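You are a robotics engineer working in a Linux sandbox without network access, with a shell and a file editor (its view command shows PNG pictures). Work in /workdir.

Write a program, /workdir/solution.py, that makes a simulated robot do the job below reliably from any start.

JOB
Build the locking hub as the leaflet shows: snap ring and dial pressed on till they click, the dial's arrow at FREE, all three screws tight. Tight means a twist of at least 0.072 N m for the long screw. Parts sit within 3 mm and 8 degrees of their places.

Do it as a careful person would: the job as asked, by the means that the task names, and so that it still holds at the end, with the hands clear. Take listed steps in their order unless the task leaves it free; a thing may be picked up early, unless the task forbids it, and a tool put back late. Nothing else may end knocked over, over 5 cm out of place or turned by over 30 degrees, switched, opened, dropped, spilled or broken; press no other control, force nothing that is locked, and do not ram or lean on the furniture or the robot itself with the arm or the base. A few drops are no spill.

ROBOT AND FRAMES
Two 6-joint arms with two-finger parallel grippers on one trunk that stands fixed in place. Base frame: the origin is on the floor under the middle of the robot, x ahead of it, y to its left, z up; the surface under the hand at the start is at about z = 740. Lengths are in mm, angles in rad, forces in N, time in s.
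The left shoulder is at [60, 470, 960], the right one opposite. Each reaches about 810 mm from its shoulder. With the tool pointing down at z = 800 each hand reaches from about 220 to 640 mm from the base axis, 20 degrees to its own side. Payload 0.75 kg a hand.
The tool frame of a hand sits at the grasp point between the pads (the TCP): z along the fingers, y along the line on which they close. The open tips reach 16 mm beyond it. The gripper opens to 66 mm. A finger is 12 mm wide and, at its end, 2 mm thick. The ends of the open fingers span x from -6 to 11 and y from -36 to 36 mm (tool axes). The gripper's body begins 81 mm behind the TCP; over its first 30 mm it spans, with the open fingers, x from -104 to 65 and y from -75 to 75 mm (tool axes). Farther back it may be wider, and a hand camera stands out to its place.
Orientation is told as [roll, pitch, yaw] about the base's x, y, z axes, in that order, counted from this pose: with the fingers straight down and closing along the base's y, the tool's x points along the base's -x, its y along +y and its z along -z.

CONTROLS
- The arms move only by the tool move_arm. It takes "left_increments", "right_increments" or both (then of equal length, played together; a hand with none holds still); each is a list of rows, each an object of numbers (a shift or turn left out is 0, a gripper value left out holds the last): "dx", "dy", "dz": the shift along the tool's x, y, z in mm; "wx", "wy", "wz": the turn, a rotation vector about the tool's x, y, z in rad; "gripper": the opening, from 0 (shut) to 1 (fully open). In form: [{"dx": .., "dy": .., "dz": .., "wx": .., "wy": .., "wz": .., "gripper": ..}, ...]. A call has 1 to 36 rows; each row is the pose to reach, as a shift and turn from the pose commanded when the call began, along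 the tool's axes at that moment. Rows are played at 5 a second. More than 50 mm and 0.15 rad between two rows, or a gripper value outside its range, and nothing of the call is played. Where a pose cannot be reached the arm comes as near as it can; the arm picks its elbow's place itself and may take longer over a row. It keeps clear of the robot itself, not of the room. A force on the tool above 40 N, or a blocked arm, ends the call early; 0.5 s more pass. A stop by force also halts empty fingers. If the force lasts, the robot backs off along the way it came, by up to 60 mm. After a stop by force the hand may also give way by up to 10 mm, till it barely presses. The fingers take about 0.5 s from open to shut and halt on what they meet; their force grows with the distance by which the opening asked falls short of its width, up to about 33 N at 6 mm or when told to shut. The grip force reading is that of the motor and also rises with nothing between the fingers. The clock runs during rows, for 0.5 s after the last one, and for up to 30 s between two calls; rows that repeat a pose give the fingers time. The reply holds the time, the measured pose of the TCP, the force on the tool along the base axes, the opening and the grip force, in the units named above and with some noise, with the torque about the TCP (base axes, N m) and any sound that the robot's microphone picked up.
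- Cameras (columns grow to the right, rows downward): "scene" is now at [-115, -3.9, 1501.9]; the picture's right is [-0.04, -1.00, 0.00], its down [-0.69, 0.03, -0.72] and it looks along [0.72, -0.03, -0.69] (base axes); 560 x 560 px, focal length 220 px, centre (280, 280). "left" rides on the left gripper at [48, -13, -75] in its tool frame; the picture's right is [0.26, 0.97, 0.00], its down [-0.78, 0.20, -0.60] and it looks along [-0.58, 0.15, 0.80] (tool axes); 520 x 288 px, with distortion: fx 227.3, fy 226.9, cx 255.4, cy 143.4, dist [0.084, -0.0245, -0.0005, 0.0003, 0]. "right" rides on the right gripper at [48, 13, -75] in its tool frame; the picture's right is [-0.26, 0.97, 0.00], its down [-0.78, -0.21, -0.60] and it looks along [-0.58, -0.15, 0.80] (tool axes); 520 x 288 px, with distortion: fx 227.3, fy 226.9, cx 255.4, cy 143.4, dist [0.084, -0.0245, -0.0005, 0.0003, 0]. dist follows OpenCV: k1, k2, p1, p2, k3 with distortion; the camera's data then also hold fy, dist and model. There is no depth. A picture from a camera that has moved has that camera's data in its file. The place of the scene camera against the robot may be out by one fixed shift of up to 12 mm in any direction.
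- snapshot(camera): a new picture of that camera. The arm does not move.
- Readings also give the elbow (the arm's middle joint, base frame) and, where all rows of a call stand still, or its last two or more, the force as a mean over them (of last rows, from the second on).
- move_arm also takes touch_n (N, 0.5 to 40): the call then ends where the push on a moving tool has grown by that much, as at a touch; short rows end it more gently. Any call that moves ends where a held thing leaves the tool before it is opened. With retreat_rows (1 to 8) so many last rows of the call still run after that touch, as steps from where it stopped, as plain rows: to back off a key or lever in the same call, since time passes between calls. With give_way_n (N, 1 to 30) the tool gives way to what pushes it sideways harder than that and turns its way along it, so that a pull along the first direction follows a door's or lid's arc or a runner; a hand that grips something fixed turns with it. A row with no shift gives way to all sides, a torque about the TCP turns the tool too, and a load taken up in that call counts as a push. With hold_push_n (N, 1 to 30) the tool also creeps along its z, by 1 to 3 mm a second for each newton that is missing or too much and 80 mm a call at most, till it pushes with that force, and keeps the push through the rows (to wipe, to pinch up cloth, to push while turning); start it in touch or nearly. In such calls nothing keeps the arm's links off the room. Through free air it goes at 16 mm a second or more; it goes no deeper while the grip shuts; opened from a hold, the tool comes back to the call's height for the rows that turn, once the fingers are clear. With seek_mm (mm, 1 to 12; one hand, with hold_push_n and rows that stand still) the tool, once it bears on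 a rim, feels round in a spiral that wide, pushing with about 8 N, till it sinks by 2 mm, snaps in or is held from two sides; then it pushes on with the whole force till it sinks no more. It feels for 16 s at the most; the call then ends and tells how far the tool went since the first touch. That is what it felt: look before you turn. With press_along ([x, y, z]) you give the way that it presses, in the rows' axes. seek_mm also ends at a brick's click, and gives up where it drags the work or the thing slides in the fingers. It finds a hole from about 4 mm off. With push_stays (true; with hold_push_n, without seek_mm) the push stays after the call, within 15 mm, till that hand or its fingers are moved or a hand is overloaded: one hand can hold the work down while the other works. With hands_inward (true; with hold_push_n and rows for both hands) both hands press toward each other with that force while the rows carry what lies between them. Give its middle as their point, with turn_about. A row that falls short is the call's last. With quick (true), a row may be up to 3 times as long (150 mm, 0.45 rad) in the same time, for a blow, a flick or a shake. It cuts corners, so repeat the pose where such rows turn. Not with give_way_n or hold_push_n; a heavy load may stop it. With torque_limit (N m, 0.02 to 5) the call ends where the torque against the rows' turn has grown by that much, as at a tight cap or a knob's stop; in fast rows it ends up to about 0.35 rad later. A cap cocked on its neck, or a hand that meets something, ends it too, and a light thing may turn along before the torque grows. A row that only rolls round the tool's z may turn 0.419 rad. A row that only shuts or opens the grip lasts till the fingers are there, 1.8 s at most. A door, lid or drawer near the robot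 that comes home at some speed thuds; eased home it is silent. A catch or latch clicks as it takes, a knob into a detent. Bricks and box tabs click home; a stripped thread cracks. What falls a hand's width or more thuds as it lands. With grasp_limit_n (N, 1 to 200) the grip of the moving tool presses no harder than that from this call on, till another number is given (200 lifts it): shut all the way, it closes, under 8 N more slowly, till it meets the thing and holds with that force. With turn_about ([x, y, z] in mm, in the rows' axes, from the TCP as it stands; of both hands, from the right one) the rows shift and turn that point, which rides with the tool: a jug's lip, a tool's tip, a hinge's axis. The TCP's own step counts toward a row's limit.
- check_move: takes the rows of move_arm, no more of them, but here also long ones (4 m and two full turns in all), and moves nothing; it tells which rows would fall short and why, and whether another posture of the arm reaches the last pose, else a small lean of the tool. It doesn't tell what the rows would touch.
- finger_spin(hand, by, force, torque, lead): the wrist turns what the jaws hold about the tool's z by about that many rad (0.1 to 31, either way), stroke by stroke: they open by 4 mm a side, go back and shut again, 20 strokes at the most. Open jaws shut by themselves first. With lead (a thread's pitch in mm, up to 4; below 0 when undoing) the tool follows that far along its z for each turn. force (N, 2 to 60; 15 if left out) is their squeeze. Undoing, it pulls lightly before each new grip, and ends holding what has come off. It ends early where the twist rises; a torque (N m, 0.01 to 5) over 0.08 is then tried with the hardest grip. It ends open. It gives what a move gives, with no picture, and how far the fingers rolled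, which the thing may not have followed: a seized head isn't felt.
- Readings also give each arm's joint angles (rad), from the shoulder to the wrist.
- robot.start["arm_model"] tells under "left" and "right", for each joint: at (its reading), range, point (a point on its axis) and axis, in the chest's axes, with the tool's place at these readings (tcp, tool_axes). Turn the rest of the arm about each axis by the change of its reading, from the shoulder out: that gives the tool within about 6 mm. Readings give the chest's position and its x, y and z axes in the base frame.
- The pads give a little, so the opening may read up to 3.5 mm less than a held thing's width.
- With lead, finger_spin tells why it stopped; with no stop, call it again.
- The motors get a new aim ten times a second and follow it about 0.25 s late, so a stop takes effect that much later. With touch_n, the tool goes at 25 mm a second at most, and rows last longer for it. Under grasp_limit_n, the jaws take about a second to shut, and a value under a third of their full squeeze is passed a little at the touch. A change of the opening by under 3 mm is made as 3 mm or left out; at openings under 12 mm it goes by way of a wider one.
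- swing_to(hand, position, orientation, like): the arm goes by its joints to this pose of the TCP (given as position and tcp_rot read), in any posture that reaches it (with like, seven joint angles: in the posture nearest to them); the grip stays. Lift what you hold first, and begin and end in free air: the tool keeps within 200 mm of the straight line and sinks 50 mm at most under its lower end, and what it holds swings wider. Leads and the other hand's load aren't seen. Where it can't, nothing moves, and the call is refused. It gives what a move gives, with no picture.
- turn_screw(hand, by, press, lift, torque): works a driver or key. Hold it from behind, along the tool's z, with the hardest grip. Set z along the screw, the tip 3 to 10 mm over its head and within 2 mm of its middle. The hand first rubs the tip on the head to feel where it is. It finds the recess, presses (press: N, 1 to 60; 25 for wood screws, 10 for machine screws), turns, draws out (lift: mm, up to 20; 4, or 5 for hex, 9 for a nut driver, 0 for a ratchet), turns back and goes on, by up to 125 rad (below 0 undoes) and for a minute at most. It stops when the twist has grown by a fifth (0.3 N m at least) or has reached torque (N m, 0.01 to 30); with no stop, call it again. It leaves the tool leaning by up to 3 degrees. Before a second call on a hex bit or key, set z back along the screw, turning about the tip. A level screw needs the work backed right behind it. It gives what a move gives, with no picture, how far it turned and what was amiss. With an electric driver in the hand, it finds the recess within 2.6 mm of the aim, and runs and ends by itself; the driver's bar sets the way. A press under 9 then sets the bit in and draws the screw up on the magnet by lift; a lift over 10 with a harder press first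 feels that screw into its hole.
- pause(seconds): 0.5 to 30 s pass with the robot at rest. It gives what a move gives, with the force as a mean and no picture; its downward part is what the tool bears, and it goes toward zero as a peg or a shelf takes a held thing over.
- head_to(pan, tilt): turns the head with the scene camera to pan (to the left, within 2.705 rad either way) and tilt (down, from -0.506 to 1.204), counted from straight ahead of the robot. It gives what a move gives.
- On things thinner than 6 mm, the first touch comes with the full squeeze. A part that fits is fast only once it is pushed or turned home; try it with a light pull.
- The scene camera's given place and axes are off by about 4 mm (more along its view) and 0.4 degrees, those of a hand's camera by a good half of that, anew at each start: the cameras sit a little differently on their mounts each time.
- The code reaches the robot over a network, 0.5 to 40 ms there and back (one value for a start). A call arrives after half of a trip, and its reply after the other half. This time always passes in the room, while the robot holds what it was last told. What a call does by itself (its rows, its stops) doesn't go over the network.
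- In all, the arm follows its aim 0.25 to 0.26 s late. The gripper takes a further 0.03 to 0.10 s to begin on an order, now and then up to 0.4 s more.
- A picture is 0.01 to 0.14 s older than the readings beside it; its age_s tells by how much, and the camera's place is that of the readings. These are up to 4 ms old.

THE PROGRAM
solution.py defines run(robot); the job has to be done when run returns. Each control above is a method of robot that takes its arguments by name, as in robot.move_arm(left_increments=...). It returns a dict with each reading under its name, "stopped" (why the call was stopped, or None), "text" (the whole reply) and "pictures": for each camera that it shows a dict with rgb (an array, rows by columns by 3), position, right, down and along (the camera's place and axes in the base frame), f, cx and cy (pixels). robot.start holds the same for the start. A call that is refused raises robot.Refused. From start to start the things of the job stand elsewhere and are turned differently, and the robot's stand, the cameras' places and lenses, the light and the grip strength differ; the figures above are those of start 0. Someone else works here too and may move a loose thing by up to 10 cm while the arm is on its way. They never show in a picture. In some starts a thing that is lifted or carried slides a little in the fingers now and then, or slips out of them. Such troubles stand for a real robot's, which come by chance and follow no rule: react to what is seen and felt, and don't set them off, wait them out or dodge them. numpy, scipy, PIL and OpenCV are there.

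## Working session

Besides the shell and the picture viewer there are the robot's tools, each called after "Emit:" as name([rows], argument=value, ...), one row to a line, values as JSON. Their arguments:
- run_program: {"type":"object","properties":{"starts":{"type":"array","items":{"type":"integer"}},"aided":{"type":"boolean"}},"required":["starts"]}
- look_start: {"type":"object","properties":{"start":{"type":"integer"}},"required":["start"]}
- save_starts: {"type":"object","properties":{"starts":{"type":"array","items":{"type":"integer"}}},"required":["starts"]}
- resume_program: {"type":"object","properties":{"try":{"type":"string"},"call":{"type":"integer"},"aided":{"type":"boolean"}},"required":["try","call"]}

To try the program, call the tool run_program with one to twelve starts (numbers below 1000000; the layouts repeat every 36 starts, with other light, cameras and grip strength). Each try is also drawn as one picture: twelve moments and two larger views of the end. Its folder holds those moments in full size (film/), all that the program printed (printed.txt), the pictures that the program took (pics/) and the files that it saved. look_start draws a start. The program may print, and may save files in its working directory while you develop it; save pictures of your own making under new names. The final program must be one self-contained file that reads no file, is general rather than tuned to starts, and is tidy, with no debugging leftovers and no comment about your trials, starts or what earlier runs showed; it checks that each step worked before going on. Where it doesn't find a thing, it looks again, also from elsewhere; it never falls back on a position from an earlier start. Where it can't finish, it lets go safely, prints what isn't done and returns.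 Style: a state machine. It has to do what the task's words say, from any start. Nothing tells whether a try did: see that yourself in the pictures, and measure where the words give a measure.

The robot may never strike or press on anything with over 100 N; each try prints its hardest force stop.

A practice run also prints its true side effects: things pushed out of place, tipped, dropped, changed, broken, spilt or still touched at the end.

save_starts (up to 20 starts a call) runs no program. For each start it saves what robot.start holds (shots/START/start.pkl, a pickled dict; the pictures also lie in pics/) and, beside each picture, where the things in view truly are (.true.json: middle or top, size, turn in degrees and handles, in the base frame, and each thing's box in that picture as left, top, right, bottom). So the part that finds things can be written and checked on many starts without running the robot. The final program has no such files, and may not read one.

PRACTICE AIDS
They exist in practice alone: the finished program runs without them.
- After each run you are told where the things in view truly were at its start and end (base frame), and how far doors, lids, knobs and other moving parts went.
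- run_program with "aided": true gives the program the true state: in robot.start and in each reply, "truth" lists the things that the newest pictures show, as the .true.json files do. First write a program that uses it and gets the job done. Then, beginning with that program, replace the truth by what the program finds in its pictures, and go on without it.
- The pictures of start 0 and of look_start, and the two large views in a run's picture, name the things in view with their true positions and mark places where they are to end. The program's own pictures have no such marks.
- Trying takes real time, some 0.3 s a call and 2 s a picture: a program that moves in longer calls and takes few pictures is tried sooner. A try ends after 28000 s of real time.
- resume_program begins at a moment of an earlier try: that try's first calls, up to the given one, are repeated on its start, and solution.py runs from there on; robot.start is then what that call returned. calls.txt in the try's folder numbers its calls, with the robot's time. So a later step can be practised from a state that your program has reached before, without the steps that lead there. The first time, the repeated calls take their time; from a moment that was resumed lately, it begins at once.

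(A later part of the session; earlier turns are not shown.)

```bash
cd /workdir; sed -n 235,460p src/h_work.py
```

```text
        outside, hub = self.surroundings(part), self.hub(1.5)
        return np.array([ease(arm, poses, lift, hand_points(opening), outside, hub) for arm in self.arms])

    def route(self, part):
        """The first move of the best way to bring a part home: at once, or set down once or twice on the way."""
        grips, worth, lifts = all_grips(part)

        def turned(E):
            return np.array([np.roll(E, -k, 1) for k in range(len(HEADINGS))])

        def both(A, B, allowed=lifts):
            return np.where((np.minimum(A, B) >= 0) & allowed, np.minimum(A, B) + 0.15 * np.maximum(A, B) + worth, -9)

        def best(value, step=1, spot=None, dragged=False):
            value = value + self.whim(value.shape) / 2 + self.whim((2, 1, 1))
            k, side, heading, j = np.unravel_index(value.argmax(), value.shape)
            place = None if spot is None else spot @ TURNS[k]
            return Move(value.max(), self.arms[side], grips[heading, j], HEADINGS[k * step], place, dragged)

        here = self.comfort(part, part.pose @ grips, self.lift(part) + 5, part.opening)
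        here = np.minimum(here, np.maximum(here - 1.2 * abs((part.pose @ grips)[..., 2, 1]), 0))
        step = max(1, round(part.period / HEADINGS[1]))
        homes = turned(self.comfort(part, self.goal(part, part.free) @ grips, part.entry - part.free + 25, part.span + 4))[::step]
        moves = [best(both(here, homes), step)]
        if moves[0].worth < 1.5 and part.shape is not SCREW:
            slides = not lifts.all() and part.pose[2, 3] < TABLE + 4
            spots = [(spot, dragged) for dragged in (False, True)[:1 + slides] for spot in self.free_spots(part, dragged)]
            tables = [turned(self.comfort(part, spot @ grips, 30, part.opening)) for spot, _ in spots]
            last = [both(E, homes.max(0)).max((1, 2, 3)) for E in tables]
            slight = (abs(wrap(HEADINGS - yaw_of(part.pose))) < 0.6)[:, None, None, None]
            for (spot, dragged), E, end in zip(spots, tables, last):
                first = both(here, E, slight if dragged else lifts)
                further = [(E, end), max(zip(tables, last), key=lambda pair: pair[1].max())]
                later = np.array([max(np.minimum(both(A, B).max((1, 2, 3)), e).max() for B, e in further) for A in E])
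                toil = dragged * norm((spot - part.pose)[:2, 3]) / 1000
                for cost, onward in ((0.35 + toil, end[:, None, None, None]), (0.7 + toil, later[:, None, None, None])):
                    moves.append(best(np.minimum(first, onward) + 0.1 * (first + onward - 4) - cost, 1, spot, dragged))
        return best_move(moves)

    def raising(self, part, T):
        """The first move for a rod that lies at T: slantwise to the hub or to stand on the table, or else to lie handier."""
        grips, moves = lying_grips(part, T), []
        slantwise = grips[:, 2, 2] < -0.48

        def comfort(places, lift=30.0):
            return self.comfort(part, places[:, None] @ grips, lift, part.opening)

        def low(places):
            E = comfort(places)
            return E + 0.7 * (E >= 0)

        release = part.free + max(part.low - min(map(tips_height, grips[slantwise])), 0)
        homes = np.where(slantwise, comfort(self.goal(part, release) @ TURNS, part.entry - release + 25), -1)
        here, options = low(T[None]), [(0.0, [None] * len(TURNS), homes)]
        for spot in self.free_spots(part, False):
            places = np.array([part.laid(turn[:3, :3] @ T[:3, :3], spot[:3, 3]) for turn in TURNS])
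            onward = np.minimum(low(places), homes.max(1, keepdims=True)).max((0, 2))
            options.append((0.7, places, np.minimum(low(places), onward[:, None])))
            if part.shape is PIN:
                options.append((0.4, spot @ TURNS, np.where(slantwise, comfort(spot @ TURNS), -1)))
        for cost, places, E in options:
            value = np.where(np.minimum(here, E) >= 0, np.minimum(here, E) + 0.15 * (here + E - 4), -9) - cost
            value += 0.6 * -grips[:, 2, 2] * slantwise + self.whim(value.shape) / 2
            side, k, j = np.unravel_index(value.argmax(), value.shape)
            moves.append(Move(value.max(), self.arms[side], grips[j], HEADINGS[k], places[k]))
        return best_move(moves)

    def tight_route(self, pin):
        """For a pin that stands close beside something: the best move with the fingers a little off its axis."""
        T, blocks, middle = pin.pose, self.blocks(pin)[1:], apply(pin.pose, UP * pin.low)
        _, away = best_of((gaps(middle + polar(4.0, angle), blocks).min(), polar(1.0, angle)) for angle in HEADINGS)
        pin.pose = shifted(T, away * (3.0 + np.clip(pin.radius + 1.0 - gaps(middle, blocks).min(), 0, 5)))
        move, pin.pose = self.route(pin), T
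        move.grip = shifted(move.grip, 3.0 * away @ T[:3, :3])
        return move

    def shove_along(self, part, way, hole):
        """The longest and handiest shove along a direction that the shut fingertips can give: by a hole, or from the side."""
        middle, points, others = part.hull(part.pose).mean(0), hand_points(0.0), self.blocks(part)
        points[len(points) - len(BODY_POINTS):, 3] += 4.0
        steps, moves = np.outer(np.arange(0, 90, SHOVE_STEP), way), []
        track = np.array([towed(part.pose, hole, step) for step in steps])
        rooms = gaps(middle + track[:, :3, 3] - part.pose[:3, 3], others[1:]).min(1) - part.radius
        most, leans = first_of(rooms < min(rooms[0] - 2.0, 6.0)), LEANS[5::2] if hole.any() else LEANS[1::2]
        tips = apply(part.pose, hole) if hole.any() else middle + UP * (0.8 - part.radius if lying(part.pose) else 0.2 * part.height)
        for arm, turn, lean in product(self.arms, np.arange(-0.6, 0.61, 0.15), leans if most > 6 else []):
            poses = np.tile(pinch_pose(tips, arm.azimuth(middle) + turn, lean), (len(steps), 1, 1))
            back = 0 if hole.any() else (clearance(shifted(poses, -steps), points, [self.outline(part)]) > 6.0).argmax()
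            poses = shifted(poses, steps - steps[back])[:most]
            comfort = ease(arm, poses, 20, points, others, self.hub())
            count = first_of(comfort < 0)
            if count > 6:
                moves.append(Move(count / 10 + comfort[:count].mean() - lean, arm, inv(part.pose) @ poses[0],
                                  place=track[count - 1 - 2 * bool(back)], shift=steps[count - 1]))
        return best_move(moves)

    def shoving(self, part):
        """For a part that no hand can take: the shove that leaves it best placed, if any leaves it better placed."""
        def remoteness():
            return min(norm(part.pose[:3, 3] - arm.shoulder) for arm in self.arms)

        start, before, moves = part.pose, remoteness(), []
        holes = [place + UP * (part.height - 2.0) for place in SCREW_PLACES] if part.shape is COVER else [np.zeros(3)]
        for angle in HEADINGS[::2]:
            move = best_move(self.shove_along(part, polar(1.0, angle), hole) for hole in holes)
            if move.arm:
                part.pose = move.place
                onward = self.raising(part, part.pose) if lying(start) else self.route(part)
                worth, gain, part.pose = onward.worth, before - remoteness(), start
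                move.worth = max(worth, -0.8) + 0.1 * move.worth + gain / 200
                if worth > -1 or gain > 10:
                    moves.append(move)
        return best_move(moves)

    def way_down(self, arm, grip):
        """The handiest place at which the held part can be stood on the table with this grip."""
        part, moves = arm.held.part, []
        for spot in self.free_spots(part, False):
            comfort = ease(arm, spot @ TURNS @ grip, 30, hand_points(part.opening), self.surroundings(), self.hub())
            moves.append(Move(comfort.max() + self.whim(), arm, grip, 0.0, spot @ TURNS[comfort.argmax()]))
        return best_move(moves)

    def finger_stroke(self, screw):
        """The hand and the poses with which the fingers turn a screw farthest in one stroke."""
        T = self.goal(screw, OVER_COVER - screw.low)
        points, blocks = hand_points(FINGER_GAP), self.surroundings()
        strokes = [(arm, lean, longest_arc(arm, swing(arm, T, grip_pose(screw, 0, lean)), points, blocks, 4.0))
                   for arm in self.arms for lean in LEANS[2:]]
        arm, _, poses = max(strokes, key=lambda stroke: min(SWING_STEP * len(stroke[2]), 2.0) - stroke[1] + self.whim())
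        say('  stroke', arm.side, 'lean', _, 'span', round(np.degrees(SWING_STEP * len(poses))))
        return arm, poses[max(len(poses) // 2 - 18, 0):][:36]

    def driver_grip(self, screws):
        """The grip on the driver with which it is likeliest to get these screws tight."""
        driver, blocks, moves = self.driver, self.surroundings(self.driver), []
        for arm in self.arms:
            for lean in np.arange(0.3, 1.16, 0.05):
                grips = np.array([grip_pose(driver, heading, lean) for heading in HEADINGS])
                comfort = ease(arm, driver.pose @ grips, 50, hand_points(driver.opening), blocks, self.hub())
                arcs = [longest_arc(arm, swing(arm, self.goal(screw, driver.entry), grips[0], driver.give),
                                    hand_points(driver.span), blocks, 2.0) for screw in screws]
                for grip, value in zip(grips[comfort > 0], comfort[comfort > 0]):
                    odds = [screw.prospect(arc @ inv(grip))[0] for screw, arc in zip(screws, arcs)]
                    worth = sum(odds) + max(odds) + 0.9 * min(value, 1.7) - 0.15 * lean - (lean > 1.0) * 0.3
                    moves.append(Move(worth + self.whim() / 6, arm, grip))
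        return best_move(moves)

    def driver_arc(self, arm, screw):
        """The poses through which the held driver can sweep clockwise on a screw."""
        poses = swing(arm, self.goal(screw, self.driver.entry), inv(arm.held.pose), self.driver.give)
        return longest_arc(arm, poses, hand_points(arm.width), self.surroundings(), -1.0) @ arm.held.pose

    def cover_handle(self, arm, cover):
        """The screw hole by which, and the tool's axes with which, the shut fingertips can best turn the cover.

        The hole that lies square to the lugs tips the cover least.
        """
        options = []
        for place, lean in product(SCREW_PLACES, LEANS[5:]):
            hole = place + UP * cover.height
            poses = np.array([pinch_pose(apply(cover.pose, hole), heading, lean) for heading in HEADINGS])
            comfort = ease(arm, poses, 20, hand_points(0.0), self.surroundings(cover), self.hub())
            worth = comfort + 0.5 * abs(poses[:, :3, 1] @ unit(np.cross(UP, place))) - 0.5 * lean - abs(place[1]) / 25
            options += [(value + self.whim(), (hole, T[:3, :3])) for value, T in zip(worth, poses)]
        return best_of(options)[1]

    def lift(self, part):
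        """How far a part must rise to be clear of what it stands in or on."""
        blocks = np.array(self.blocks(part))
        under = gaps(np.r_[part.pose[:2, 3], TABLE - 1], blocks) < 0
        return max(20.0, blocks[under, 6].max() + 8.0 - part.pose[2, 3])

    def goal(self, part, height, turn=0.0):
        """The pose of a part that is lined up with its mate, at a height over the flange."""
        mate = next((other for other in self.fitted if other.shape is part.mate), self.base)
        frame = self.base.pose if mate is self.base else mate.pose @ inv(mate.home)
        place = apply(frame, [*part.home[:2, 3], part.entry])
        return pose([place[0], place[1], FLANGE + height], rot_z(yaw_of(self.base.pose) + turn))

    def vantage(self, arm, part, R):
        """Poses with about these axes from which the hand's camera sees a part a little from the side, the best first."""
        blocks, clutter, hull = self.blocks(), Clutter(self.blocks(part)), part.hull(part.pose)
        P = np.vstack([hull[1::2], 0.3 * hull[::2] + 0.7 * hull[1::2], 0.7 * hull[::2] + 0.3 * hull[1::2]])
        top, views = apply(part.pose, [0, 0, (0.5 if lying(part.pose) else 0.8) * part.height]), []
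        for turn, nod, side, ahead in product((0, 0.5, -0.5), (0, 0.3, 0.55), (45, -45), (0, 14)):
            axes = rot_z(turn) @ R @ rot_y(nod)
            T = watch_pose(arm, axes, top + axes @ [-ahead, side, 0], 135 + part.radius, blocks)
            seen = np.mean([arm.sees(T, P + shift) for shift in 5 * np.vstack([np.eye(3), -np.eye(3)])], 0)
            seen = (seen * ~clutter.hides(P, apply(T, arm.mount[:3, 3]))).mean()
            views.append((abs(turn) + 0.8 * nod + T[2, 3] / 100 - 4 * seen - 0.1 * min(arm.slack(T), 0) + 3 * self.whim(), T))
        return ranked(views)

    def views_down(self, arm, point):
        """Poses from which a hand's camera looks down on a point from close by, each with how far it is from plumb."""
        points, blocks, views = hand_points(OPENING), self.blocks(), []
        for heading, lean, ahead in product(HEADINGS[::2], np.arange(-1.0, 0.5, 0.1), (-18, 0, 18)):
            R, sight = tool_axes(heading, lean), np.array([ahead, 0.0, 38.0]) - arm.mount[:3, 3]
            T = pose(point - R @ (arm.mount[:3, 3] + sight), R)
            views.append((np.arccos(-unit(sight) @ R[2]) + 0.001 * abs(ahead) + self.whim() / 3, T))
        return [(cost, T) for cost, T in views if arm.slack(T) > 4 and clearance(T, points, blocks) > 8]

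    def posts(self, arm, target, unlike=None):
        """Where the other hand can watch this one at work on a point, the best first; maybe unlike a camera's place."""
        eye, points, blocks = arm.partner, hand_points(OPENING)[::2, :3], self.blocks(arm.held and arm.held.part)
        hand = apply(arm.tool, points)
        hand, spindle, posts = np.vstack([hand, hand + UP * 50, hand - UP * 25]), [self.hub()[2]], []
        off_centre = norm((target - self.base.pose[:3, 3])[:2]) > 8
        for distance in (200, 225, 250, 300):
            for turn, lean, T in viewpoints(eye, (target + self.base.pose[:3, 3]) / 2, distance, blocks):
                room, ray = cdist(apply(T, points), hand).min(), unit(apply(T, eye.mount[:3, 3]) - target)
                crosswise = abs(unit(ray[:2]) @ arm.tool[:2, 1])
                hidden = off_centre and gaps(target + ray * np.arange(15, 60, 5)[:, None], spindle).min() < 8
                worth = min(room, 62) / 10 + 2 * crosswise - 2 * hidden - 2 * abs(lean - 0.45) - 0.4 * abs(turn) - distance / 80
                if unlike is not None:
                    worth += 8 * min(norm(ray - unit(unlike - target)), 0.7)
                posts.append((3 * self.whim() - worth, T))
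        return ranked(posts)
```

```bash
cd /workdir; cat src/f_plan.py src/b_kin.py
```

```text
# ---------------------------------------------------------------- room and grips

HEADINGS = np.radians(np.arange(0, 360, 10))
LEANS = np.array([0.0, 0.1, 0.2, 0.28, 0.35, 0.42, 0.48, 0.54, 0.6, 0.66, 0.72, 0.78, 0.86, 0.94])
SLANTS = (-0.68, -0.6, -0.53, 0.0, 0.3, 0.55, 0.8, 0.88, 0.95)
TURNS = np.array([pose(R=rot_z(turn)) for turn in HEADINGS])
SWING_STEP = 0.06

# Points on the hand and its wrist, each with the room that it needs.
FINGER_POINTS = np.array([[x, y, 17.6 - s, 0.5 + 0.06 * s] for s in (0, 4, 9, 15, 23, 33, 45, 60, 80)
                          for x in np.linspace(-1.5 - 0.36 * s, 8.3 + 0.2 * s, 3)
                          for y in (0.09 * s, min(2 + 0.4 * s, 24.0))])
BODY_POINTS = np.array([[x, y, -81, 5] for x in (-30, 0, 30) for y in np.arange(-75, 76, 15)]
                       + [[x, y, z, 4] for x, z in ((57, -68), (70, -85)) for y in (-27, -13, 0, 13, 27)]
                       + [[x, y, -81, 5] for x in (-104, -80, -55) for y in (-30, 0, 30)]
                       + [[0, 0, z, 42] for z in (-130, -165, -200)], float)
SIGHT_LINE = np.array([[48 - 45 * t, y * (1 - t), -75 + 89 * t, 2.0] for t in np.arange(0.15, 0.8, 0.08) for y in (-13, 13)])
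PAD = np.array([[x, 0, 18.2 - 0.122 * (8.3 - x) - s] for s in np.arange(0, 9, 0.5)
                for x in np.linspace(-1.5 - 0.36 * s, 8.3 + 0.2 * s, 21)])


def hand_points(opening):
    fingers = [np.c_[points, FINGER_POINTS[:, 3]] for points in on_fingers(FINGER_POINTS[:, :3], opening)]
    return np.vstack([*fingers, BODY_POINTS])


def bulk(arm, opening=0.0):
    """Points on a hand and on what it holds, each with the room that it needs."""
    points = [hand_points(max(arm.width, opening))]
    if arm.held:
        hull = arm.held.part.hull(arm.held.pose)
        points.append(np.c_[np.vstack([hull, (hull[::2] + hull[1::2]) / 2]), np.full(36, 2.0)])
    return np.vstack(points)


def apart(T, points, other):
    """The room that is left between a hand at poses T and the other hand."""
    P, others = carry(T, points), bulk(other)
    room = (cdist(P.reshape(-1, 3), apply(other.tool, others[:, :3])) - others[:, 3]).min(1)
    return (room.reshape(P.shape[:-1]) - points[:, 3]).min(-1)


def block(T, top, radius=0.0, half=(0, 0)):
    """Something that stands on the table: a box with rounded corners, or a cylinder."""
    return np.array([T[0, 3], T[1, 3], yaw_of(T), half[0], half[1], radius, top])


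def gaps(P, blocks):
    """The distances from points to blocks; below zero inside."""
    x, y, yaw, half_x, half_y, radius, top = np.array(blocks).T
    dx, dy = P[..., :1] - x, P[..., 1:2] - y
    u = abs(dx * np.cos(yaw) + dy * np.sin(yaw)) - half_x
    v = abs(dy * np.cos(yaw) - dx * np.sin(yaw)) - half_y
    side = np.hypot(np.maximum(u, 0), np.maximum(v, 0)) + np.minimum(np.maximum(u, v), 0) - radius
    over = P[..., 2:3] - top
    return np.hypot(np.maximum(side, 0), np.maximum(over, 0)) + np.minimum(np.maximum(side, over), 0)


def clearance(T, points, blocks):
    """The room that is left round the hand at poses T."""
    blocks = np.array(blocks)
    near = gaps(T[..., :3, 3].reshape(-1, 3), blocks).min(0)
    return (gaps(carry(T, points), blocks[near <= max(160.0, near.min())]).min(-1) - points[:, 3]).min(-1)


def pinch_pose(place, heading, lean):
    """The tool's pose with the lowest few millimetres of the pads round a place, and their ends level with it."""
    pad = PAD @ tool_axes(0, lean).T
    lowest = pad[:, 2].min()
    middle = pad[pad[:, 2] < lowest + 4.0, 0].mean()
    return pose(place - rot_z(heading) @ [middle, 0, lowest], tool_axes(heading, lean))


def grip_pose(part, heading, lean, side=1):
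    """The tool's pose in the frame of a part that stands."""
    return pinch_pose(rot_z(heading) @ [0, side * part.aside, part.low], heading, lean)


def lying_grips(part, T):
    """The tool's poses in the frame of a rod that lies at T: near its upper end, with the fingertips just off the ground."""
    place = apply(T, [0, 0, part.height - (6.5 if part.shape is PIN else 11.0)]) - UP * (part.radius - 0.8)
    along = np.arctan2(T[1, 2], T[0, 2])
    return inv(T) @ np.array([pinch_pose(place, along + turn, lean) for turn in (0, np.pi) for lean in SLANTS])


def tips_height(T):
    """The height at which the fingertips end, in the frame that the tool's pose is given in."""
    return apply(T, PAD)[:, 2].min()


def fingertip(R):
    """The point of the tool with which the shut fingers touch a level face."""
    heights = PAD @ R[2]
    return PAD[heights < heights.min() + 0.8].mean(0)


def swing(arm, T, grip, give=0.0):
    """The tool's poses as it turns clockwise about a part that it holds upright, or tipped by up to `give` to reach."""
    azimuth = arm.azimuth(T[:3, 3])
    turns = azimuth - heading_of(T @ grip) + np.arange(2.4, -2.4, -SWING_STEP)
    places = np.array([T @ pose(R=rot_z(turn)) for turn in turns])
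    tips = np.clip((arm.stretch(places @ grip) - EASY_STRETCH) / 180.0, 0, give)
    places[:, :3, :3] = Rotation.from_rotvec(np.outer(tips, polar(1.0, azimuth - np.pi / 2))).as_matrix() @ places[:, :3, :3]
    return places @ grip


def all_grips(part):
    """A part's grips, by heading and then by side and lean, what each is worth in itself, and which can lift it."""
    sides = (1, -1) if part.aside else (1,)
    grips = np.array([[grip_pose(part, heading, lean, side) for side in sides for lean in LEANS] for heading in HEADINGS])
    allowed = np.where(abs(wrap(HEADINGS, np.pi)) >= part.avoid, 0.0, -9.0)
    leans = np.tile(LEANS, len(sides))
    cost = 0.5 * np.minimum(leans / part.steep, 1) ** 2 + 3.0 * np.maximum(leans - 0.72, 0) * (leans <= part.steep)
    return grips, allowed[:, None] - cost, leans <= part.steep


def ease(arm, T, lift, points, blocks, close=()):
    """How comfortable working poses are, from 0 up to 2, or -1 where they will not do.

    The hand has to reach `lift` mm higher too. It should have room to `blocks`, and a clear view past them,
    and must not touch those in `close`.
    """
    slack = np.minimum(arm.slack(T), arm.slack(shifted(T, UP * lift)) + 3.0)
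    value, reached = np.full(slack.shape, -1.0), slack >= 0
    if reached.any():
        T = T[reached]
        room = np.where(clearance(T, points, close) < 0, -1.0, clearance(T, points, blocks))
        comfort = np.sqrt(np.clip(slack[reached] / 28.0, 0, 1)) + np.sqrt(np.clip(room / 10.0, 0, 1))
        value[reached] = np.where(room < 0, -1.0, comfort * np.where(clearance(T, SIGHT_LINE, blocks) < 0, 0.6, 1.0))
    return value


def longest_arc(arm, poses, points, blocks, slack):
    """The longest run of these poses that an arm can pass through."""
    runs, count = ndimage.label((arm.slack(poses) > slack) & (clearance(poses, points, blocks) > 0))
    return max([poses[runs == k + 1] for k in range(count)], key=len, default=poses[:0])


class Clutter(Thing):
    """Blocks, as something that hides other things in a picture."""

    def __init__(self, blocks):
        super().__init__(self, np.eye(4))
        self.blocks = np.array(blocks)

    def hides(self, P, eye):
        near = self.blocks[gaps(P.mean(0), self.blocks) < 140] if len(P) else []
        if not len(near):
            return np.zeros(len(P), bool)
        return gaps(P[:, None] + unit(eye - P)[:, None] * np.arange(1.4, 9.0, 0.6)[:, None] ** 2, near).min((1, 2)) < -1


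def viewpoints(arm, target, distance, blocks, leans=(0.0, 0.15, 0.3, 0.45, 0.6, 0.75)):
    """Poses from which the hand's camera sees a point just beyond the open fingers, with their headings."""
    sight = unit(np.array([-17.0, 0.0, 50.0]) - arm.mount[:3, 3])
    points, views = hand_points(OPENING), []
    for lean in leans:
        for turn in np.arange(-1.2, 1.21, 0.2):
            R = tool_axes(arm.azimuth(target) + turn, lean)
            T = pose(target - R @ (arm.mount[:3, 3] + distance * sight), R)
            if arm.slack(T) > 6 and clearance(T, points, blocks) > 12:
                views.append((turn, lean, T))
    return views


def watch_pose(arm, R, target, distance, blocks):
    """The pose with these axes from which the camera sees a point between the fingers, backed off till there is room."""
    sight = unit(np.array([10.0, 0.0, 52.0]) - arm.mount[:3, 3])
    T, points = pose(target - R @ (arm.mount[:3, 3] + distance * sight), R), hand_points(OPENING)
    for _ in range(30):
        if clearance(T, points, blocks) > 8:
            break
        T = shifted(T, UP * 2 - 2 * R[:, 2])
    return arm.raised(T, 0)


# ---------------------------------------------------------------- kinematics

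TOOL_DOWN = np.diag([-1.0, 1.0, -1.0])
UPPER_ARM = np.array([59.55, 0.0, 300.0])
FOREARM = 300.0
HAND = 199.75
FULL_STRETCH, EASY_STRETCH = 598.0, 594.0
EASY_LOW = np.array([-2.9, -1.7, 0.2, -2.6, 0.2, -2.93])
EASY_HIGH = np.array([2.9, 1.19, 2.98, 2.6, 2.08, 2.93])
WRIST_SAG = 8e-3
STIFFNESS = np.array([60.0, 280.0, 270.0, 55.0, 110.0, 6.0])


def tool_axes(heading, lean):
    """Fingers pointing down and, by `lean`, forward along `heading`; they close on a level line."""
    return rot_z(heading) @ rot_y(-lean) @ TOOL_DOWN


def heading_of(T):
    return float(np.arctan2(-T[0, 1], T[1, 1]))


class Chain:
    """The joints of one arm.

    `offsets` holds what the six readings and the shoulder's place are out by, and `trim` the small motion
    that is still to be added where the hand is at work.
    """

    def __init__(self, side):
        self.sign = 1.0 if side == "right" else -1.0
        self.shoulder = np.array([60.0, -470.0 * self.sign, 960.0])
        self.offsets, self.trim = np.zeros(9), np.eye(4)

    def nominal(self, q):
        A = rot_z(self.sign * q[0]) @ rot_y(q[1])
        elbow = self.shoulder + A @ UPPER_ARM
        A = A @ rot_y(q[2])
        wrist = elbow + FOREARM * A[:, 2]
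        A = A @ rot_z(self.sign * q[3]) @ rot_y(q[4]) @ rot_z(self.sign * q[5])
        return pose(wrist + HAND * A[:, 2], A)

    def solve(self, T):
        """The joints that give nominal poses, or the stretched arm that comes nearest to them."""
        x, y, z = np.moveaxis(T[..., :3, 3] - HAND * T[..., :3, 2] - self.shoulder, -1, 0)
        upper, bend, d = norm(UPPER_ARM), np.arctan2(UPPER_ARM[0], UPPER_ARM[2]), np.sqrt(x * x + y * y + z * z)
        lift = np.arccos(np.clip((upper ** 2 + d * d - FOREARM ** 2) / (2 * upper * d), -1, 1))
        q0, q1 = np.arctan2(y, x), np.arctan2(np.hypot(x, y), z) - lift - bend
        q2 = np.arccos(np.clip((d * d - upper ** 2 - FOREARM ** 2) / (2 * upper * FOREARM), -1, 1)) + bend
        c, s, cc, ss = np.cos(q0), np.sin(q0), np.cos(q1 + q2), np.sin(q1 + q2)
        forearm = np.array([[c * cc, s * cc, -ss], [-s, c, 0 * c], [c * ss, s * ss, cc]])
        M = np.einsum("ik...,...kj->ij...", forearm, T[..., :3, :3])
        return np.stack([self.sign * q0, q1, q2, self.sign * np.arctan2(M[1, 2], M[0, 2]),
                         np.arccos(np.clip(M[2, 2], -1, 1)), self.sign * np.arctan2(M[2, 1], -M[2, 0])], -1)

    def error(self, q):
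        """True joints less read joints: the offsets, and the wrist giving under the hand's weight."""
        A = rot_y(q[1] + q[2]) @ rot_z(self.sign * q[3])
        moment = np.cross(A @ [np.sin(q[4]), 0, np.cos(q[4])], -UP)
        sag = WRIST_SAG * np.array([0, 0, 0, self.sign * moment @ A[:, 2], moment @ A[:, 1], 0])
        return self.offsets[:6] + sag

    def true_pose(self, q):
        return self.trim @ shifted(self.nominal(q + self.error(q)), self.offsets[6:])

    def as_drawn(self, T):
        """True poses as those of an arm whose shoulder is in its place."""
        return shifted(inv(self.trim) @ T, -self.offsets[6:])

    def joints(self, T):
        """The joint readings at which the tool truly has this pose."""
        q = self.solve(self.as_drawn(T))
        return q - self.error(q - self.offsets[:6])

    def strain(self, q, point, force, torque):
        """How far the motors' aims must lead the joints to bear on a point of the tool (N and N m, base axes)."""
        T, load = self.nominal(q), np.zeros(6)
        for joint, nudge in enumerate(1e-5 * np.eye(6)):
            S = self.nominal(q + nudge)
            load[joint] = (apply(S, point) - apply(T, point)) @ force / 1000 + rot_log(S[:3, :3] @ T[:3, :3].T) @ torque
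        return load / 1e-5 / STIFFNESS

    def azimuth(self, point):
        return float(np.arctan2(point[1] - self.shoulder[1], point[0] - self.shoulder[0]))

    def stretch(self, T):
        T = self.as_drawn(T)
        return np.linalg.norm(T[..., :3, 3] - HAND * T[..., :3, 2] - self.shoulder, axis=-1)

    def slack(self, T):
        """How far poses lie within the arm's easy range, in mm; below zero they lie outside."""
        q, stretch = self.solve(self.as_drawn(T)) - self.offsets[:6], self.stretch(T)
        joints = np.minimum(q - EASY_LOW, EASY_HIGH - q).min(-1)
        return np.minimum(np.minimum(FULL_STRETCH - stretch, stretch - 190.0), 200.0 * joints)

    def raised(self, T, level):
        """A pose over T at this height at least, drawn toward the shoulder as far as the reach needs."""
        T = shifted(T, UP * max(level - T[2, 3], 0))
        inward = polar(-2.0, self.azimuth(T[:3, 3] - HAND * T[:3, 2]))
        while self.stretch(T) > FULL_STRETCH + 2.0:
            T = shifted(T, inward)
        return T

    def leant(self, T, point, give=0.0):
        """Pose T, tipped about a point of the tool as far as the reach needs, and by up to `give` to ease it."""
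        centre = apply(T, point)
        R = rot_exp(polar(0.01, self.azimuth(centre) - np.pi / 2))
        for step in range(30):
            if self.stretch(T) < (EASY_STRETCH if 0.01 * (step + 0.5) < give else FULL_STRETCH + 3.0):
                break
            T = pose(centre + R @ (T[:3, 3] - centre), R @ T[:3, :3])
        return T
```

```bash
cd /workdir; cat src/e_shapes.py; cat tmp/off.py; cat tmp/t15.py; cat tmp/dev.py; cat tmp/x24.py; cat tmp/x32.py
```

```text
# ---------------------------------------------------------------- the parts of the hub
#
# A part's frame lies in the middle of its underside, with its axes as the base's once it is fitted.
# The base's frame lies in the middle of the flange's top.

FLANGE = 770.0
BOLT_CIRCLE = 37.5
FULL_RUN = 14 * np.pi
SCREW_PLACES = [polar(BOLT_CIRCLE, np.radians(a)) for a in (0, 130, -130)]
PIN_PLACES = [polar(BOLT_CIRCLE, np.radians(a)) for a in (45, -45)]
ARROW = [(1.55, -12.2), (1.55, 7.7), (4.5, 7.7), (0, 20.1), (-4.5, 7.7), (-1.55, 7.7), (-1.55, -12.2), (1.55, -12.2)]


def holes(radius, z, places):
    return [circle(radius, z, LIGHT, place, hole=True) for place in places]


def tabs(inner, outer, half, z, tone, hole=False):
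    """The outline of two lugs or keyways, to the left and to the right."""
    corners = np.array([(half, inner), (half, outer), (-half, outer), (-half, inner)])
    return [rim(side * corners, z, tone, 1.0, hole) for side in (1, -1)]


def between_tabs(edges):
    return edges[abs(edges[:, 0]) > 5.5]


def ring(outer, inner, height, tone, bevel):
    return Shape(walls=[Wall(polygon(outer), 0, height, tone, bevel),
                        Wall(polygon(inner), 0, height, tone + 0.5 * LIGHT, bevel, brow=LIGHT, hole=True)],
                 tubes=[tube(outer - 1, 0.5, height - 0.5, inner + 0.8)])


BASE = Shape([*holes(2.45, 0, SCREW_PLACES), *holes(4.05, 0, PIN_PLACES), circle(6.75, 33.1, ANY),
              *[circle(5.1, -18.2, LIGHT, corner) for corner in rectangle(46.35, 58.4)[:4]]],
             [Wall(rectangle(58.6, 70.75), -29, -22, DARK, 0.4, step=4.0),
              Wall(polygon(48.05), -22, 0, ANY, 0.0, foot=False, brow=ANY)],
             [tube(47.0, -22, -0.5), tube(9.5, 0, 24), tube(7.5, 0, 32)])
PIN = Shape(walls=[Wall(polygon(3.95, n=28), 0, 26, DARK, 0.7)], tubes=[tube(3.3, 0.8, 25.2)])
WASHER = ring(19.0, 11.5, 4, YELLOW, 0.35)
GEAR = Shape([rim([polar(11.65, k * np.pi / 3 + np.pi / 6)[:2] for k in range(7)], 20, LIGHT, 1.5, hole=True)],
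             [Wall(polygon(18.65), 0, 20, DARK, 0.5)], [tube(17.5, 0.6, 19.4, 12.5)])
SNAP_RING = ring(14.0, 8.45, 6, YELLOW, 0.3)
SPRING = Shape(walls=[Wall(polygon(24.35), 0.5, 26, BLUE, 0.0), Wall(polygon(20.4), 0.5, 26, BLUE, 0.0, hole=True)],
               tubes=[tube(23.5, 1, 25, 21.5)])
BODY = Shape([circle(44.9, 34, LIGHT), between_tabs(circle(30.1, 34, LIGHT, hole=True)), *holes(2.95, 34, SCREW_PLACES),
              *holes(3.95, 34, PIN_PLACES), *tabs(31.5, 35.05, 3.95, 34, LIGHT, hole=True)],
             [Wall(polygon(45.05), 0, 34, ANY, 0.5, top=False)], [tube(44.2, 0.6, 33.5, 30.8)])
CLUTCH = Shape(walls=[Wall(polygon(29.5), 0.8, 14, YELLOW, 0.0),
                      *[Wall(rectangle(3.6, 2.9, (0, y)), 0.8, 14, YELLOW, 0.0, step=1.5) for y in (-30.9, 30.9)]],
               tubes=[tube(28.9, 1.2, 13.6, 18), *[tube(2.8, 1.2, 13.6, centre=(0, y)) for y in (-30.5, 30.5)]])
CAM = Shape([circle(7.0, 25.6, ANY)],
            [Wall(polygon(27.0), 5.6, 14.3, LIGHT), Wall(polygon(6.9), 14.3, 25.6, ANY, foot=False, top=False)],
            [tube(26.3, 6.1, 13.8), tube(6.3, 13, 25.1)])
COVER = Shape([circle(7.5, 20, ANY, hole=True), *holes(2.95, 20, SCREW_PLACES), circle(3.0, 20, GREEN, (0, 30.7)),
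               circle(3.0, 20, RED, (0, -30.7))],
              [Wall(polygon(45.0), 0.6, 20, DARK, 0.05, brow=ANY)], [tube(44.2, 1.0, 19.5, 8.0)])
SCREW = Shape([circle(2.75, 64, LIGHT, hole=True)],
              [Wall(polygon(4.55, n=30), 60.5, 64, ANY, 0.65, step=1.0), Wall(polygon(2.5), 0, 60, ANY, top=False, step=3.0)],
              [tube(3.85, 60.7, 63.3)])
DIAL = Shape([rim(ARROW, 25, LIGHT, 1.3)],
             [Wall(polygon(26.5), 1.0, 8, RED), Wall(rectangle(6.15, 21.75), 8, 25, RED, 0.4, foot=False)],
             [tube(25.7, 1.5, 7.5), *[tube(5.7, 7, 24.3, centre=(0, y)) for y in np.linspace(-15.5, 15.5, 9)]])

DRIVER = Shape(walls=[Wall(polygon(2.95), 4, 43.5, ANY, foot=False, top=False),
                      Wall(rounded_square(13.1, 3.0), 43.5, 47.5, YELLOW, 0.8, top=False),
                      Wall(rounded_square(12.1, 3.0), 55.1, 57.6, 0.5 * DARK - YELLOW, 0.0, top=False),
                      Wall(rounded_square(16.3), 66.3, 88, DARK, foot=False, top=False),
                      Wall(rounded_square(16.3), 88, 90.1, YELLOW, 0.0, top=False),
                      Wall(rounded_square(15.6), 90.9, 93, YELLOW, 0.0, foot=False)],
               tubes=[tube(11.2, 44, 66), tube(15.1, 66, 90.5), tube(2.3, 4, 43)])
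BOARD = Shape(holes(4.2, 18, [(-35.4, 69.6), (35.4, 69.6)]), [Wall(rectangle(75.5, 100.8), 0, 12, YELLOW, step=12.0)])
HOLDER = Shape(walls=[Wall(rectangle(30, 69.3), 0, 12, YELLOW, step=4.0),
                      Wall(rectangle(14, 59), 12, 51, YELLOW, foot=False, brow=LIGHT, step=4.0)],
               tubes=[tube(13, 12, 50, centre=(0, y)) for y in np.linspace(-46, 46, 9)])


class Part(Thing):
    """A loose part, how it is gripped, and where it goes. Its pose is where it was last seen.

    period: the turn after which it looks the same (0 if round). span: its width between the fingers.
    aside: how far from its axis the fingers close. low: how far above its underside the fingertips end.
    avoid: how far the fingers must keep round from its lugs or keyways. steep: the most lean that it is lifted with.
    mate: the shape that it is aimed by. nose: how far above its underside it meets that.
    play, sway: how far off its mate's axis, and how far tilted, it may be when it is lowered.
    give: how far it may be tipped to ease the arm's reach.
    entry, free, seat: how high over the flange it meets its mate, is let go, and is at home.
    push: the most force that it is lowered with. force: the most that it is pressed home with, if it has to be.
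    cross: how the recess of a screw, or the driver's bit, was seen to be turned. fitting: the move that fitted it.
    """

    def __init__(self, name, shape, radius, height, span, low, entry, free, seat, period=0.0, aside=0.0, avoid=0.0,
                 steep=1.0, place=(0, 0), mate=BASE, nose=0.0, play=1.7, sway=0.12, squeeze=200.0, spare=7.0, push=3.0,
                 force=0.0, give=0.0):
        super().__init__(shape, None)
        self.name, self.radius, self.height, self.period, self.mate = name, radius, height, period, mate
        self.span, self.low, self.aside, self.avoid, self.steep, self.squeeze = span, low, aside, avoid, steep, squeeze
        self.entry, self.free, self.seat, self.play, self.push, self.force = entry, free, seat, play, push, force
        self.opening, self.lowest, self.nose, self.sway = min(span + 2 * spare, OPENING), low, pose(UP * nose), sway
        self.home, self.rod, self.give = pose([place[0], place[1], seat]), height > 3 * radius, give
        self.presses, self.coaxed, self.dropped, self.leads, self.doubted = 0, 0, False, [], []
        self.cross, self.fitting = None, None

    def hull(self, T):
        return apply(T, [polar(self.radius, a, z) for a in np.arange(12) * np.pi / 6 for z in (0, self.height)])

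    def leans(self, T):
        return not self.rod and tilt_of(T) > 0.1

    def attitudes(self):
        """The axes that it may have at rest: standing, and, if it is a thin rod, lying."""
        turns = np.arange(12 if self.shape is PIN else 24) * np.pi / 12
        return [[np.eye(3)], [rot_z(turn) @ rot_y(np.pi / 2) for turn in turns]][:1 + (self.radius < 10)]

    def laid(self, R, place):
        """Its pose when it rests with these axes, with its middle over a place."""
        hull = self.hull(pose(R=R))
        return pose(place - np.r_[hull.mean(0)[:2], hull[:, 2].min()], R)


class Screw(Part):
    """owed: the turning that the fingers still have to give it. missed: how often they found no hold on it.

    tries: how often the driver has been set on it.
    """

    def __init__(self, place):
        super().__init__("long screw", SCREW, 4.6, 64, 9.2, 57.5, 54, 4, -6, place=place, mate=COVER, push=6.0)
        self.owed, self.missed, self.tries, self.tight = FULL_RUN, 0, 0, False

    def prospect(self, places):
        """Of the poses through which a driver can sweep clockwise, the best to begin with, after its odds.

        Every other try follows one that may have turned the screw, so that the recess's turn is not known.
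        """
        doubts = np.linspace(0, 1.35, 7) if self.tries % 2 else np.linspace(-0.28, 0.12, 7)
        idle = (yaw_of(places)[:, None] - self.cross + doubts) % (np.pi / 2)
        left = SWING_STEP * np.arange(len(places), 0, -1)[:, None] - idle
        odds = np.clip(left / 0.85, 0, 1).mean(1) * (1 - 4 * tilt_of(places)) - 0.1 * idle.mean(1) + 0.02 * left.mean(1)
        return best_of(zip(odds, places))


def list_parts():
    """The parts in the leaflet's order."""
    return [*[Part("dowel pin", PIN, 4, 26, 8, 15, 0, -8, -11, place=place, play=1.8, push=13.0, force=33.0)
              for place in PIN_PLACES],
            Part("bronze thrust washer", WASHER, 19, 4, 38, -2.5, 24, 5, 0, sway=0.3),
            Part("drive gear", GEAR, 19, 20, 38, 8, 33, 6, 4, period=np.pi / 3, push=6.0),
            Part("snap ring", SNAP_RING, 14, 6, 28, -0.5, 33, 27.5, 25, sway=0.3, force=36.0),
            Part("return spring", SPRING, 24.5, 26, 49, 15, 26, 2, 0, play=4.0, squeeze=12.0),
            Part("hub body", BODY, 45, 34, 15, 22, 15, 5, 0, period=2 * np.pi, aside=37.2, avoid=0.45),
            Part("clutch ring", CLUTCH, 33.5, 14, 59, 7.5, 34, 28.5, 26, period=np.pi, avoid=0.45),
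            Part("nylon cam", CAM, 27, 26, 14, 16, 40, 36, 35),
            Part("hub cover", COVER, 45, 20, 40.5, 13, 49, 49, 34, period=2 * np.pi, aside=25.0, steep=0.36, spare=3.0,
                 mate=CAM, nose=17.0, play=0.9, sway=0.25),
            *map(Screw, SCREW_PLACES),
            Part("hub dial", DIAL, 26.5, 25, 53, 2.5, 63, 57, 54, period=2 * np.pi, mate=COVER, play=3.0, spare=6.0, force=36.0)]


def make_driver():
    return Part("stubby screwdriver", DRIVER, 18, 95, 34, 72, 60, 59.5, 56, period=np.pi / 2, give=0.07)
# offline access to a checkpoint: w=load_ck(run,tag)
import os,sys
exec(open('/workdir/tmp/env.py').read())
os.makedirs('/tmp/off',exist_ok=True); os.chdir('/tmp/off')
exec(open('/workdir/tmp/dev.py').read())
def say(*a): print(*a)
def note(*a): pass
def note_pose(*a): pass
class _Fake: start={}; Refused=Exception
def load_ck(run,tag): return restore(_Fake(),rundir(run)+'/ck_%s.pkl'%tag)
def newpic(e):
    p=Picture(e['pic'],e['place'].copy()); p.blocked=np.unpackbits(e['blocked'])[:p.blocked.size].reshape(p.blocked.shape); p.index=-1; return p
exec(open('/workdir/tmp/off.py').read())
def say(*a): pass
w=load_ck('061_start148','c9'); c=w.parts[9]
for a in w.arms: a.set_trim(np.eye(4))
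for xy,yaw in [((627,4),77),((627,4),17),((627,4),137),((650,0),50),((670,0),0)]:
    c.pose=pose([*xy,740],rot_z(np.radians(yaw))); t0=time.time(); r=w.route(c).worth; m=w.shoving(c)
    print(xy,yaw,'route %.1f'%r,'worth %.2f'%m.worth,*([m.arm.side,'lean %.2f'%np.arccos(-m.grip[2,2]),'head %.0f'%np.degrees(heading_of(c.pose@m.grip)),m.shift,m.place[:2,3]] if m.arm else []),'%.0fs'%(time.time()-t0),flush=True)
w=load_ck('061_start146','c1'); p=w.parts[1]
for a in w.arms: a.set_trim(np.eye(4))
for r,a in [(53,180),(50,180),(53,150),(53,90),(53,0),(53,-60),(47,200)]:
    p.pose=pose(w.base.pose[:3,3]+polar(r,np.radians(a),-22)); r0=w.route(p).worth; m=w.tight_route(p)
    print(r,a,'route %.1f'%r0,'tight %.2f'%m.worth,m.arm.side,'lean %.2f'%np.arccos(-m.grip[2,2]),'head %.0f'%np.degrees(heading_of(p.pose@m.grip)),m.place is None)


import pickle as _pk, time as _time, os, copy
np.set_printoptions(precision=2, suppress=True, linewidth=220)
DEG = np.array([1, 1, 1, 57.3, 57.3, 57.3])
class Rec:
    """dev wrapper: counts calls, keeps replies"""
    def __init__(s, robot, n=0):
        s._r = robot; s.n = n; s.start = robot.start; s.Refused = robot.Refused; s.truth = robot.start.get('truth') or []; s.t = 0; s.last = None
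        global REC; REC = s
    def __getattr__(s, name):
        if name.startswith('_'): raise AttributeError(name)
        f = getattr(s._r, name)
        def call(**kw):
            r = f(**kw); s.n += 1; s.last = r; s.t = r.get('t', s.t)
            if r.get('truth'): s.truth = r['truth']
            if r.get('stopped'): say('  [%d] STOPPED: %s' % (s.n, r['stopped'][:150]))
            elif name != 'snapshot' and extra(r).strip() and 'every row' not in r['text']: say('  [%d] TEXT: %s' % (s.n, extra(r)[:160]))
            return r
        return call
def extra(r):
    skip = ('t:', 'left_', 'right_', 'chest', 'head pan', 'right joints', 'left joints', 'stops so far')
    return ' | '.join(l for l in r['text'].split('\n') if not l.startswith(skip))
_out = open('dbg.txt', 'w'); _t0 = _time.time()
def say(*a):
    print(*a, file=_out); _out.flush()
PICS = []
_look = Arm.look
def look(self, *others):
    p = _look(self, *others); r = REC.last
    p.index = len(PICS); PICS.append(0)
    with open('pics.pkl', 'ab') as f:
        _pk.dump(dict(side=self.side, pic=r['pictures'][self.side], place=p.pose.copy(), tool=self.tool.copy(), q=self.q.copy(), width=self.width,
                      truth=r.get('truth'), call=REC.n, mount=self.mount.copy(), blocked=np.packbits(p.blocked)), f)
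    return p
Arm.look = look
def shape_name(sh): return next((k for k, v in globals().items() if v is sh), None)
def note(fit):
    with open('fits2.pkl', 'ab') as f:
        for p in fit.poses:
            if isinstance(p, Picture):
                shown = {t for (q, t) in fit.matches if q is p}
                _pk.dump((p.index, fit.poses[p], [(shape_name(t.shape), T, t in shown) for t, T in fit.poses.items() if not isinstance(t, Picture)]), f)
def note_pose(p, shape, T):
    with open('fits2.pkl', 'ab') as f: _pk.dump((p.index, p.pose, [(shape_name(shape), T, True)]), f)
_follow = Arm.follow
def follow(self, path, opening=None, free=True, **o):
    q0 = self.q.copy(); r = _follow(self, path, opening, free, **o)
    with open('moves.pkl', 'ab') as f:
        _pk.dump(dict(side=self.side, q0=q0, goal=path[-1], q=self.q.copy(), way=self.way.copy(), n=len(path), free=free, stop=r, force=self.force, call=REC.n,
                      err=self.tool[:3, 3] - self.true_pose(path[-1])[:3, 3], cmd=self.command.copy()), f)
    return r
Arm.follow = follow
def tpose(t):
    return pose([*t['centre'][:2], t['foot_top_z'][0]], rot_z(np.radians(t['yaw']) + np.pi / 2))
def truth_of(w, part, T):
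    ts = sorted([t for t in REC.truth if t['name'] == part.name], key=lambda t: norm(np.array(t['centre'][:2]) - T[:2, 3]))[:1]
    return ' '.join('TRUE %d %d z%d..%d yaw %d tilt %d' % (*t['centre'][:2], *t['foot_top_z'], t['yaw'] + 90, t['tilt']) for t in ts)
class _P(_pk.Pickler):
    def persistent_id(s, o):
        if isinstance(o, Rec): return ('rec',)
        if isinstance(o, Shape) and shape_name(o): return ('g', shape_name(o))
        if isinstance(o, type) and globals().get(o.__name__) is o and o.__module__ == Job.__module__: return ('g', o.__name__)
class _U(_pk.Unpickler):
    def persistent_load(s, i): return REC if i[0] == 'rec' else globals()[i[1]]
def mark_point(w, tag):
    with open('ck_%s.pkl' % tag, 'wb') as f: _P(f).dump((REC.n, w))
    say('== %s call %d t %.0f real %.0f' % (tag, REC.n, REC.t, _time.time() - _t0))
def restore(robot, path):
    Rec(robot); n, w = _U(open(path, 'rb')).load(); REC.n = n
    w.arms[0].partner, w.arms[1].partner = w.arms[::-1]
    for p, q in zip(w.parts, list_parts() if len(w.parts) == 14 else []): p.__dict__.update({k: v for k, v in q.__dict__.items() if k not in ('pose', 'mate', 'owed', 'untried', 'tight', 'pressed', 'low')})
    return w
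def drive(w, state, stop=None, most=12, limit=9000):
    import traceback
    n = 0
    while state and not (stop and stop(w, state)):
        try: state = state()
        except (Trouble, REC.Refused, np.linalg.LinAlgError) as t:
            say('TROUBLE', type(t).__name__, t, 'in', state.__name__, 'setbacks', w.setbacks, 't', round(REC.t)); n += 1; w.setbacks += 1
            if not isinstance(t, Trouble): say(traceback.format_exc()[-900:])
            state = w.recover if w.setbacks < PATIENCE + 8 else None
            if n > most: print('too many troubles'); break
        except Exception:
            say('CRASH', traceback.format_exc()[-1500:]); print('crash'); break
        if _time.time() - _t0 > limit: print('out of time'); break
    say('END t %.0f real %.0f fitted %d tight %d troubles %d' % (REC.t, _time.time() - _t0, len(w.fitted), 3 - len(w.slack_screws()), n))
    print('fitted %d troubles %d' % (len(w.fitted), n))
def run(robot):
    w = Job(Rec(robot))
    drive(w, w.prepare, None, most=14, limit=9000)

def run(robot):
    w = Job(Rec(robot)); n = int(os.getcwd().split('start')[-1].split('/')[0]) % 36
    drive(w, w.prepare, lambda w, s: s == w.choose, 3)
    if n == 2:
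        return drive(w, w.choose, lambda w, s: len(w.fitted) == 2, 8, 2000)
    part = w.parts[9 if n in (4, 9) else 10]
    w.parts.remove(part); w.parts.insert(0, part)
    if n == 9:
        w.route0 = w.route; first = []
        def route(p):
            m = w.route0(p)
            return NO_MOVE if m.dragged and not first and not first.append(1) else m
        w.route = route
    drive(w, w.choose, lambda w, s: s == w.insert, 8, 2000)
    if part.shape is COVER: return
    arm = w.move.arm
    spot = w.free_spots(part, False)[n % 3]
    T = shifted(arm.tool, spot[:3, 3] + UP * 45 - (arm.tool @ arm.held.pose)[:3, 3])
    w.travel(arm, arm.leant(T, PINCH)); arm.line(arm.tool @ pose(R=rot_y(0.2))); arm.grip(30); w.setbacks = 1
    say('DROPPED at', spot[:3, 3])
    drive(w, w.recover, lambda w, s: s == w.feed, 8, 2000)
    arm.look(); say(truth_of(w, part, w.goal(part, 50)))
```

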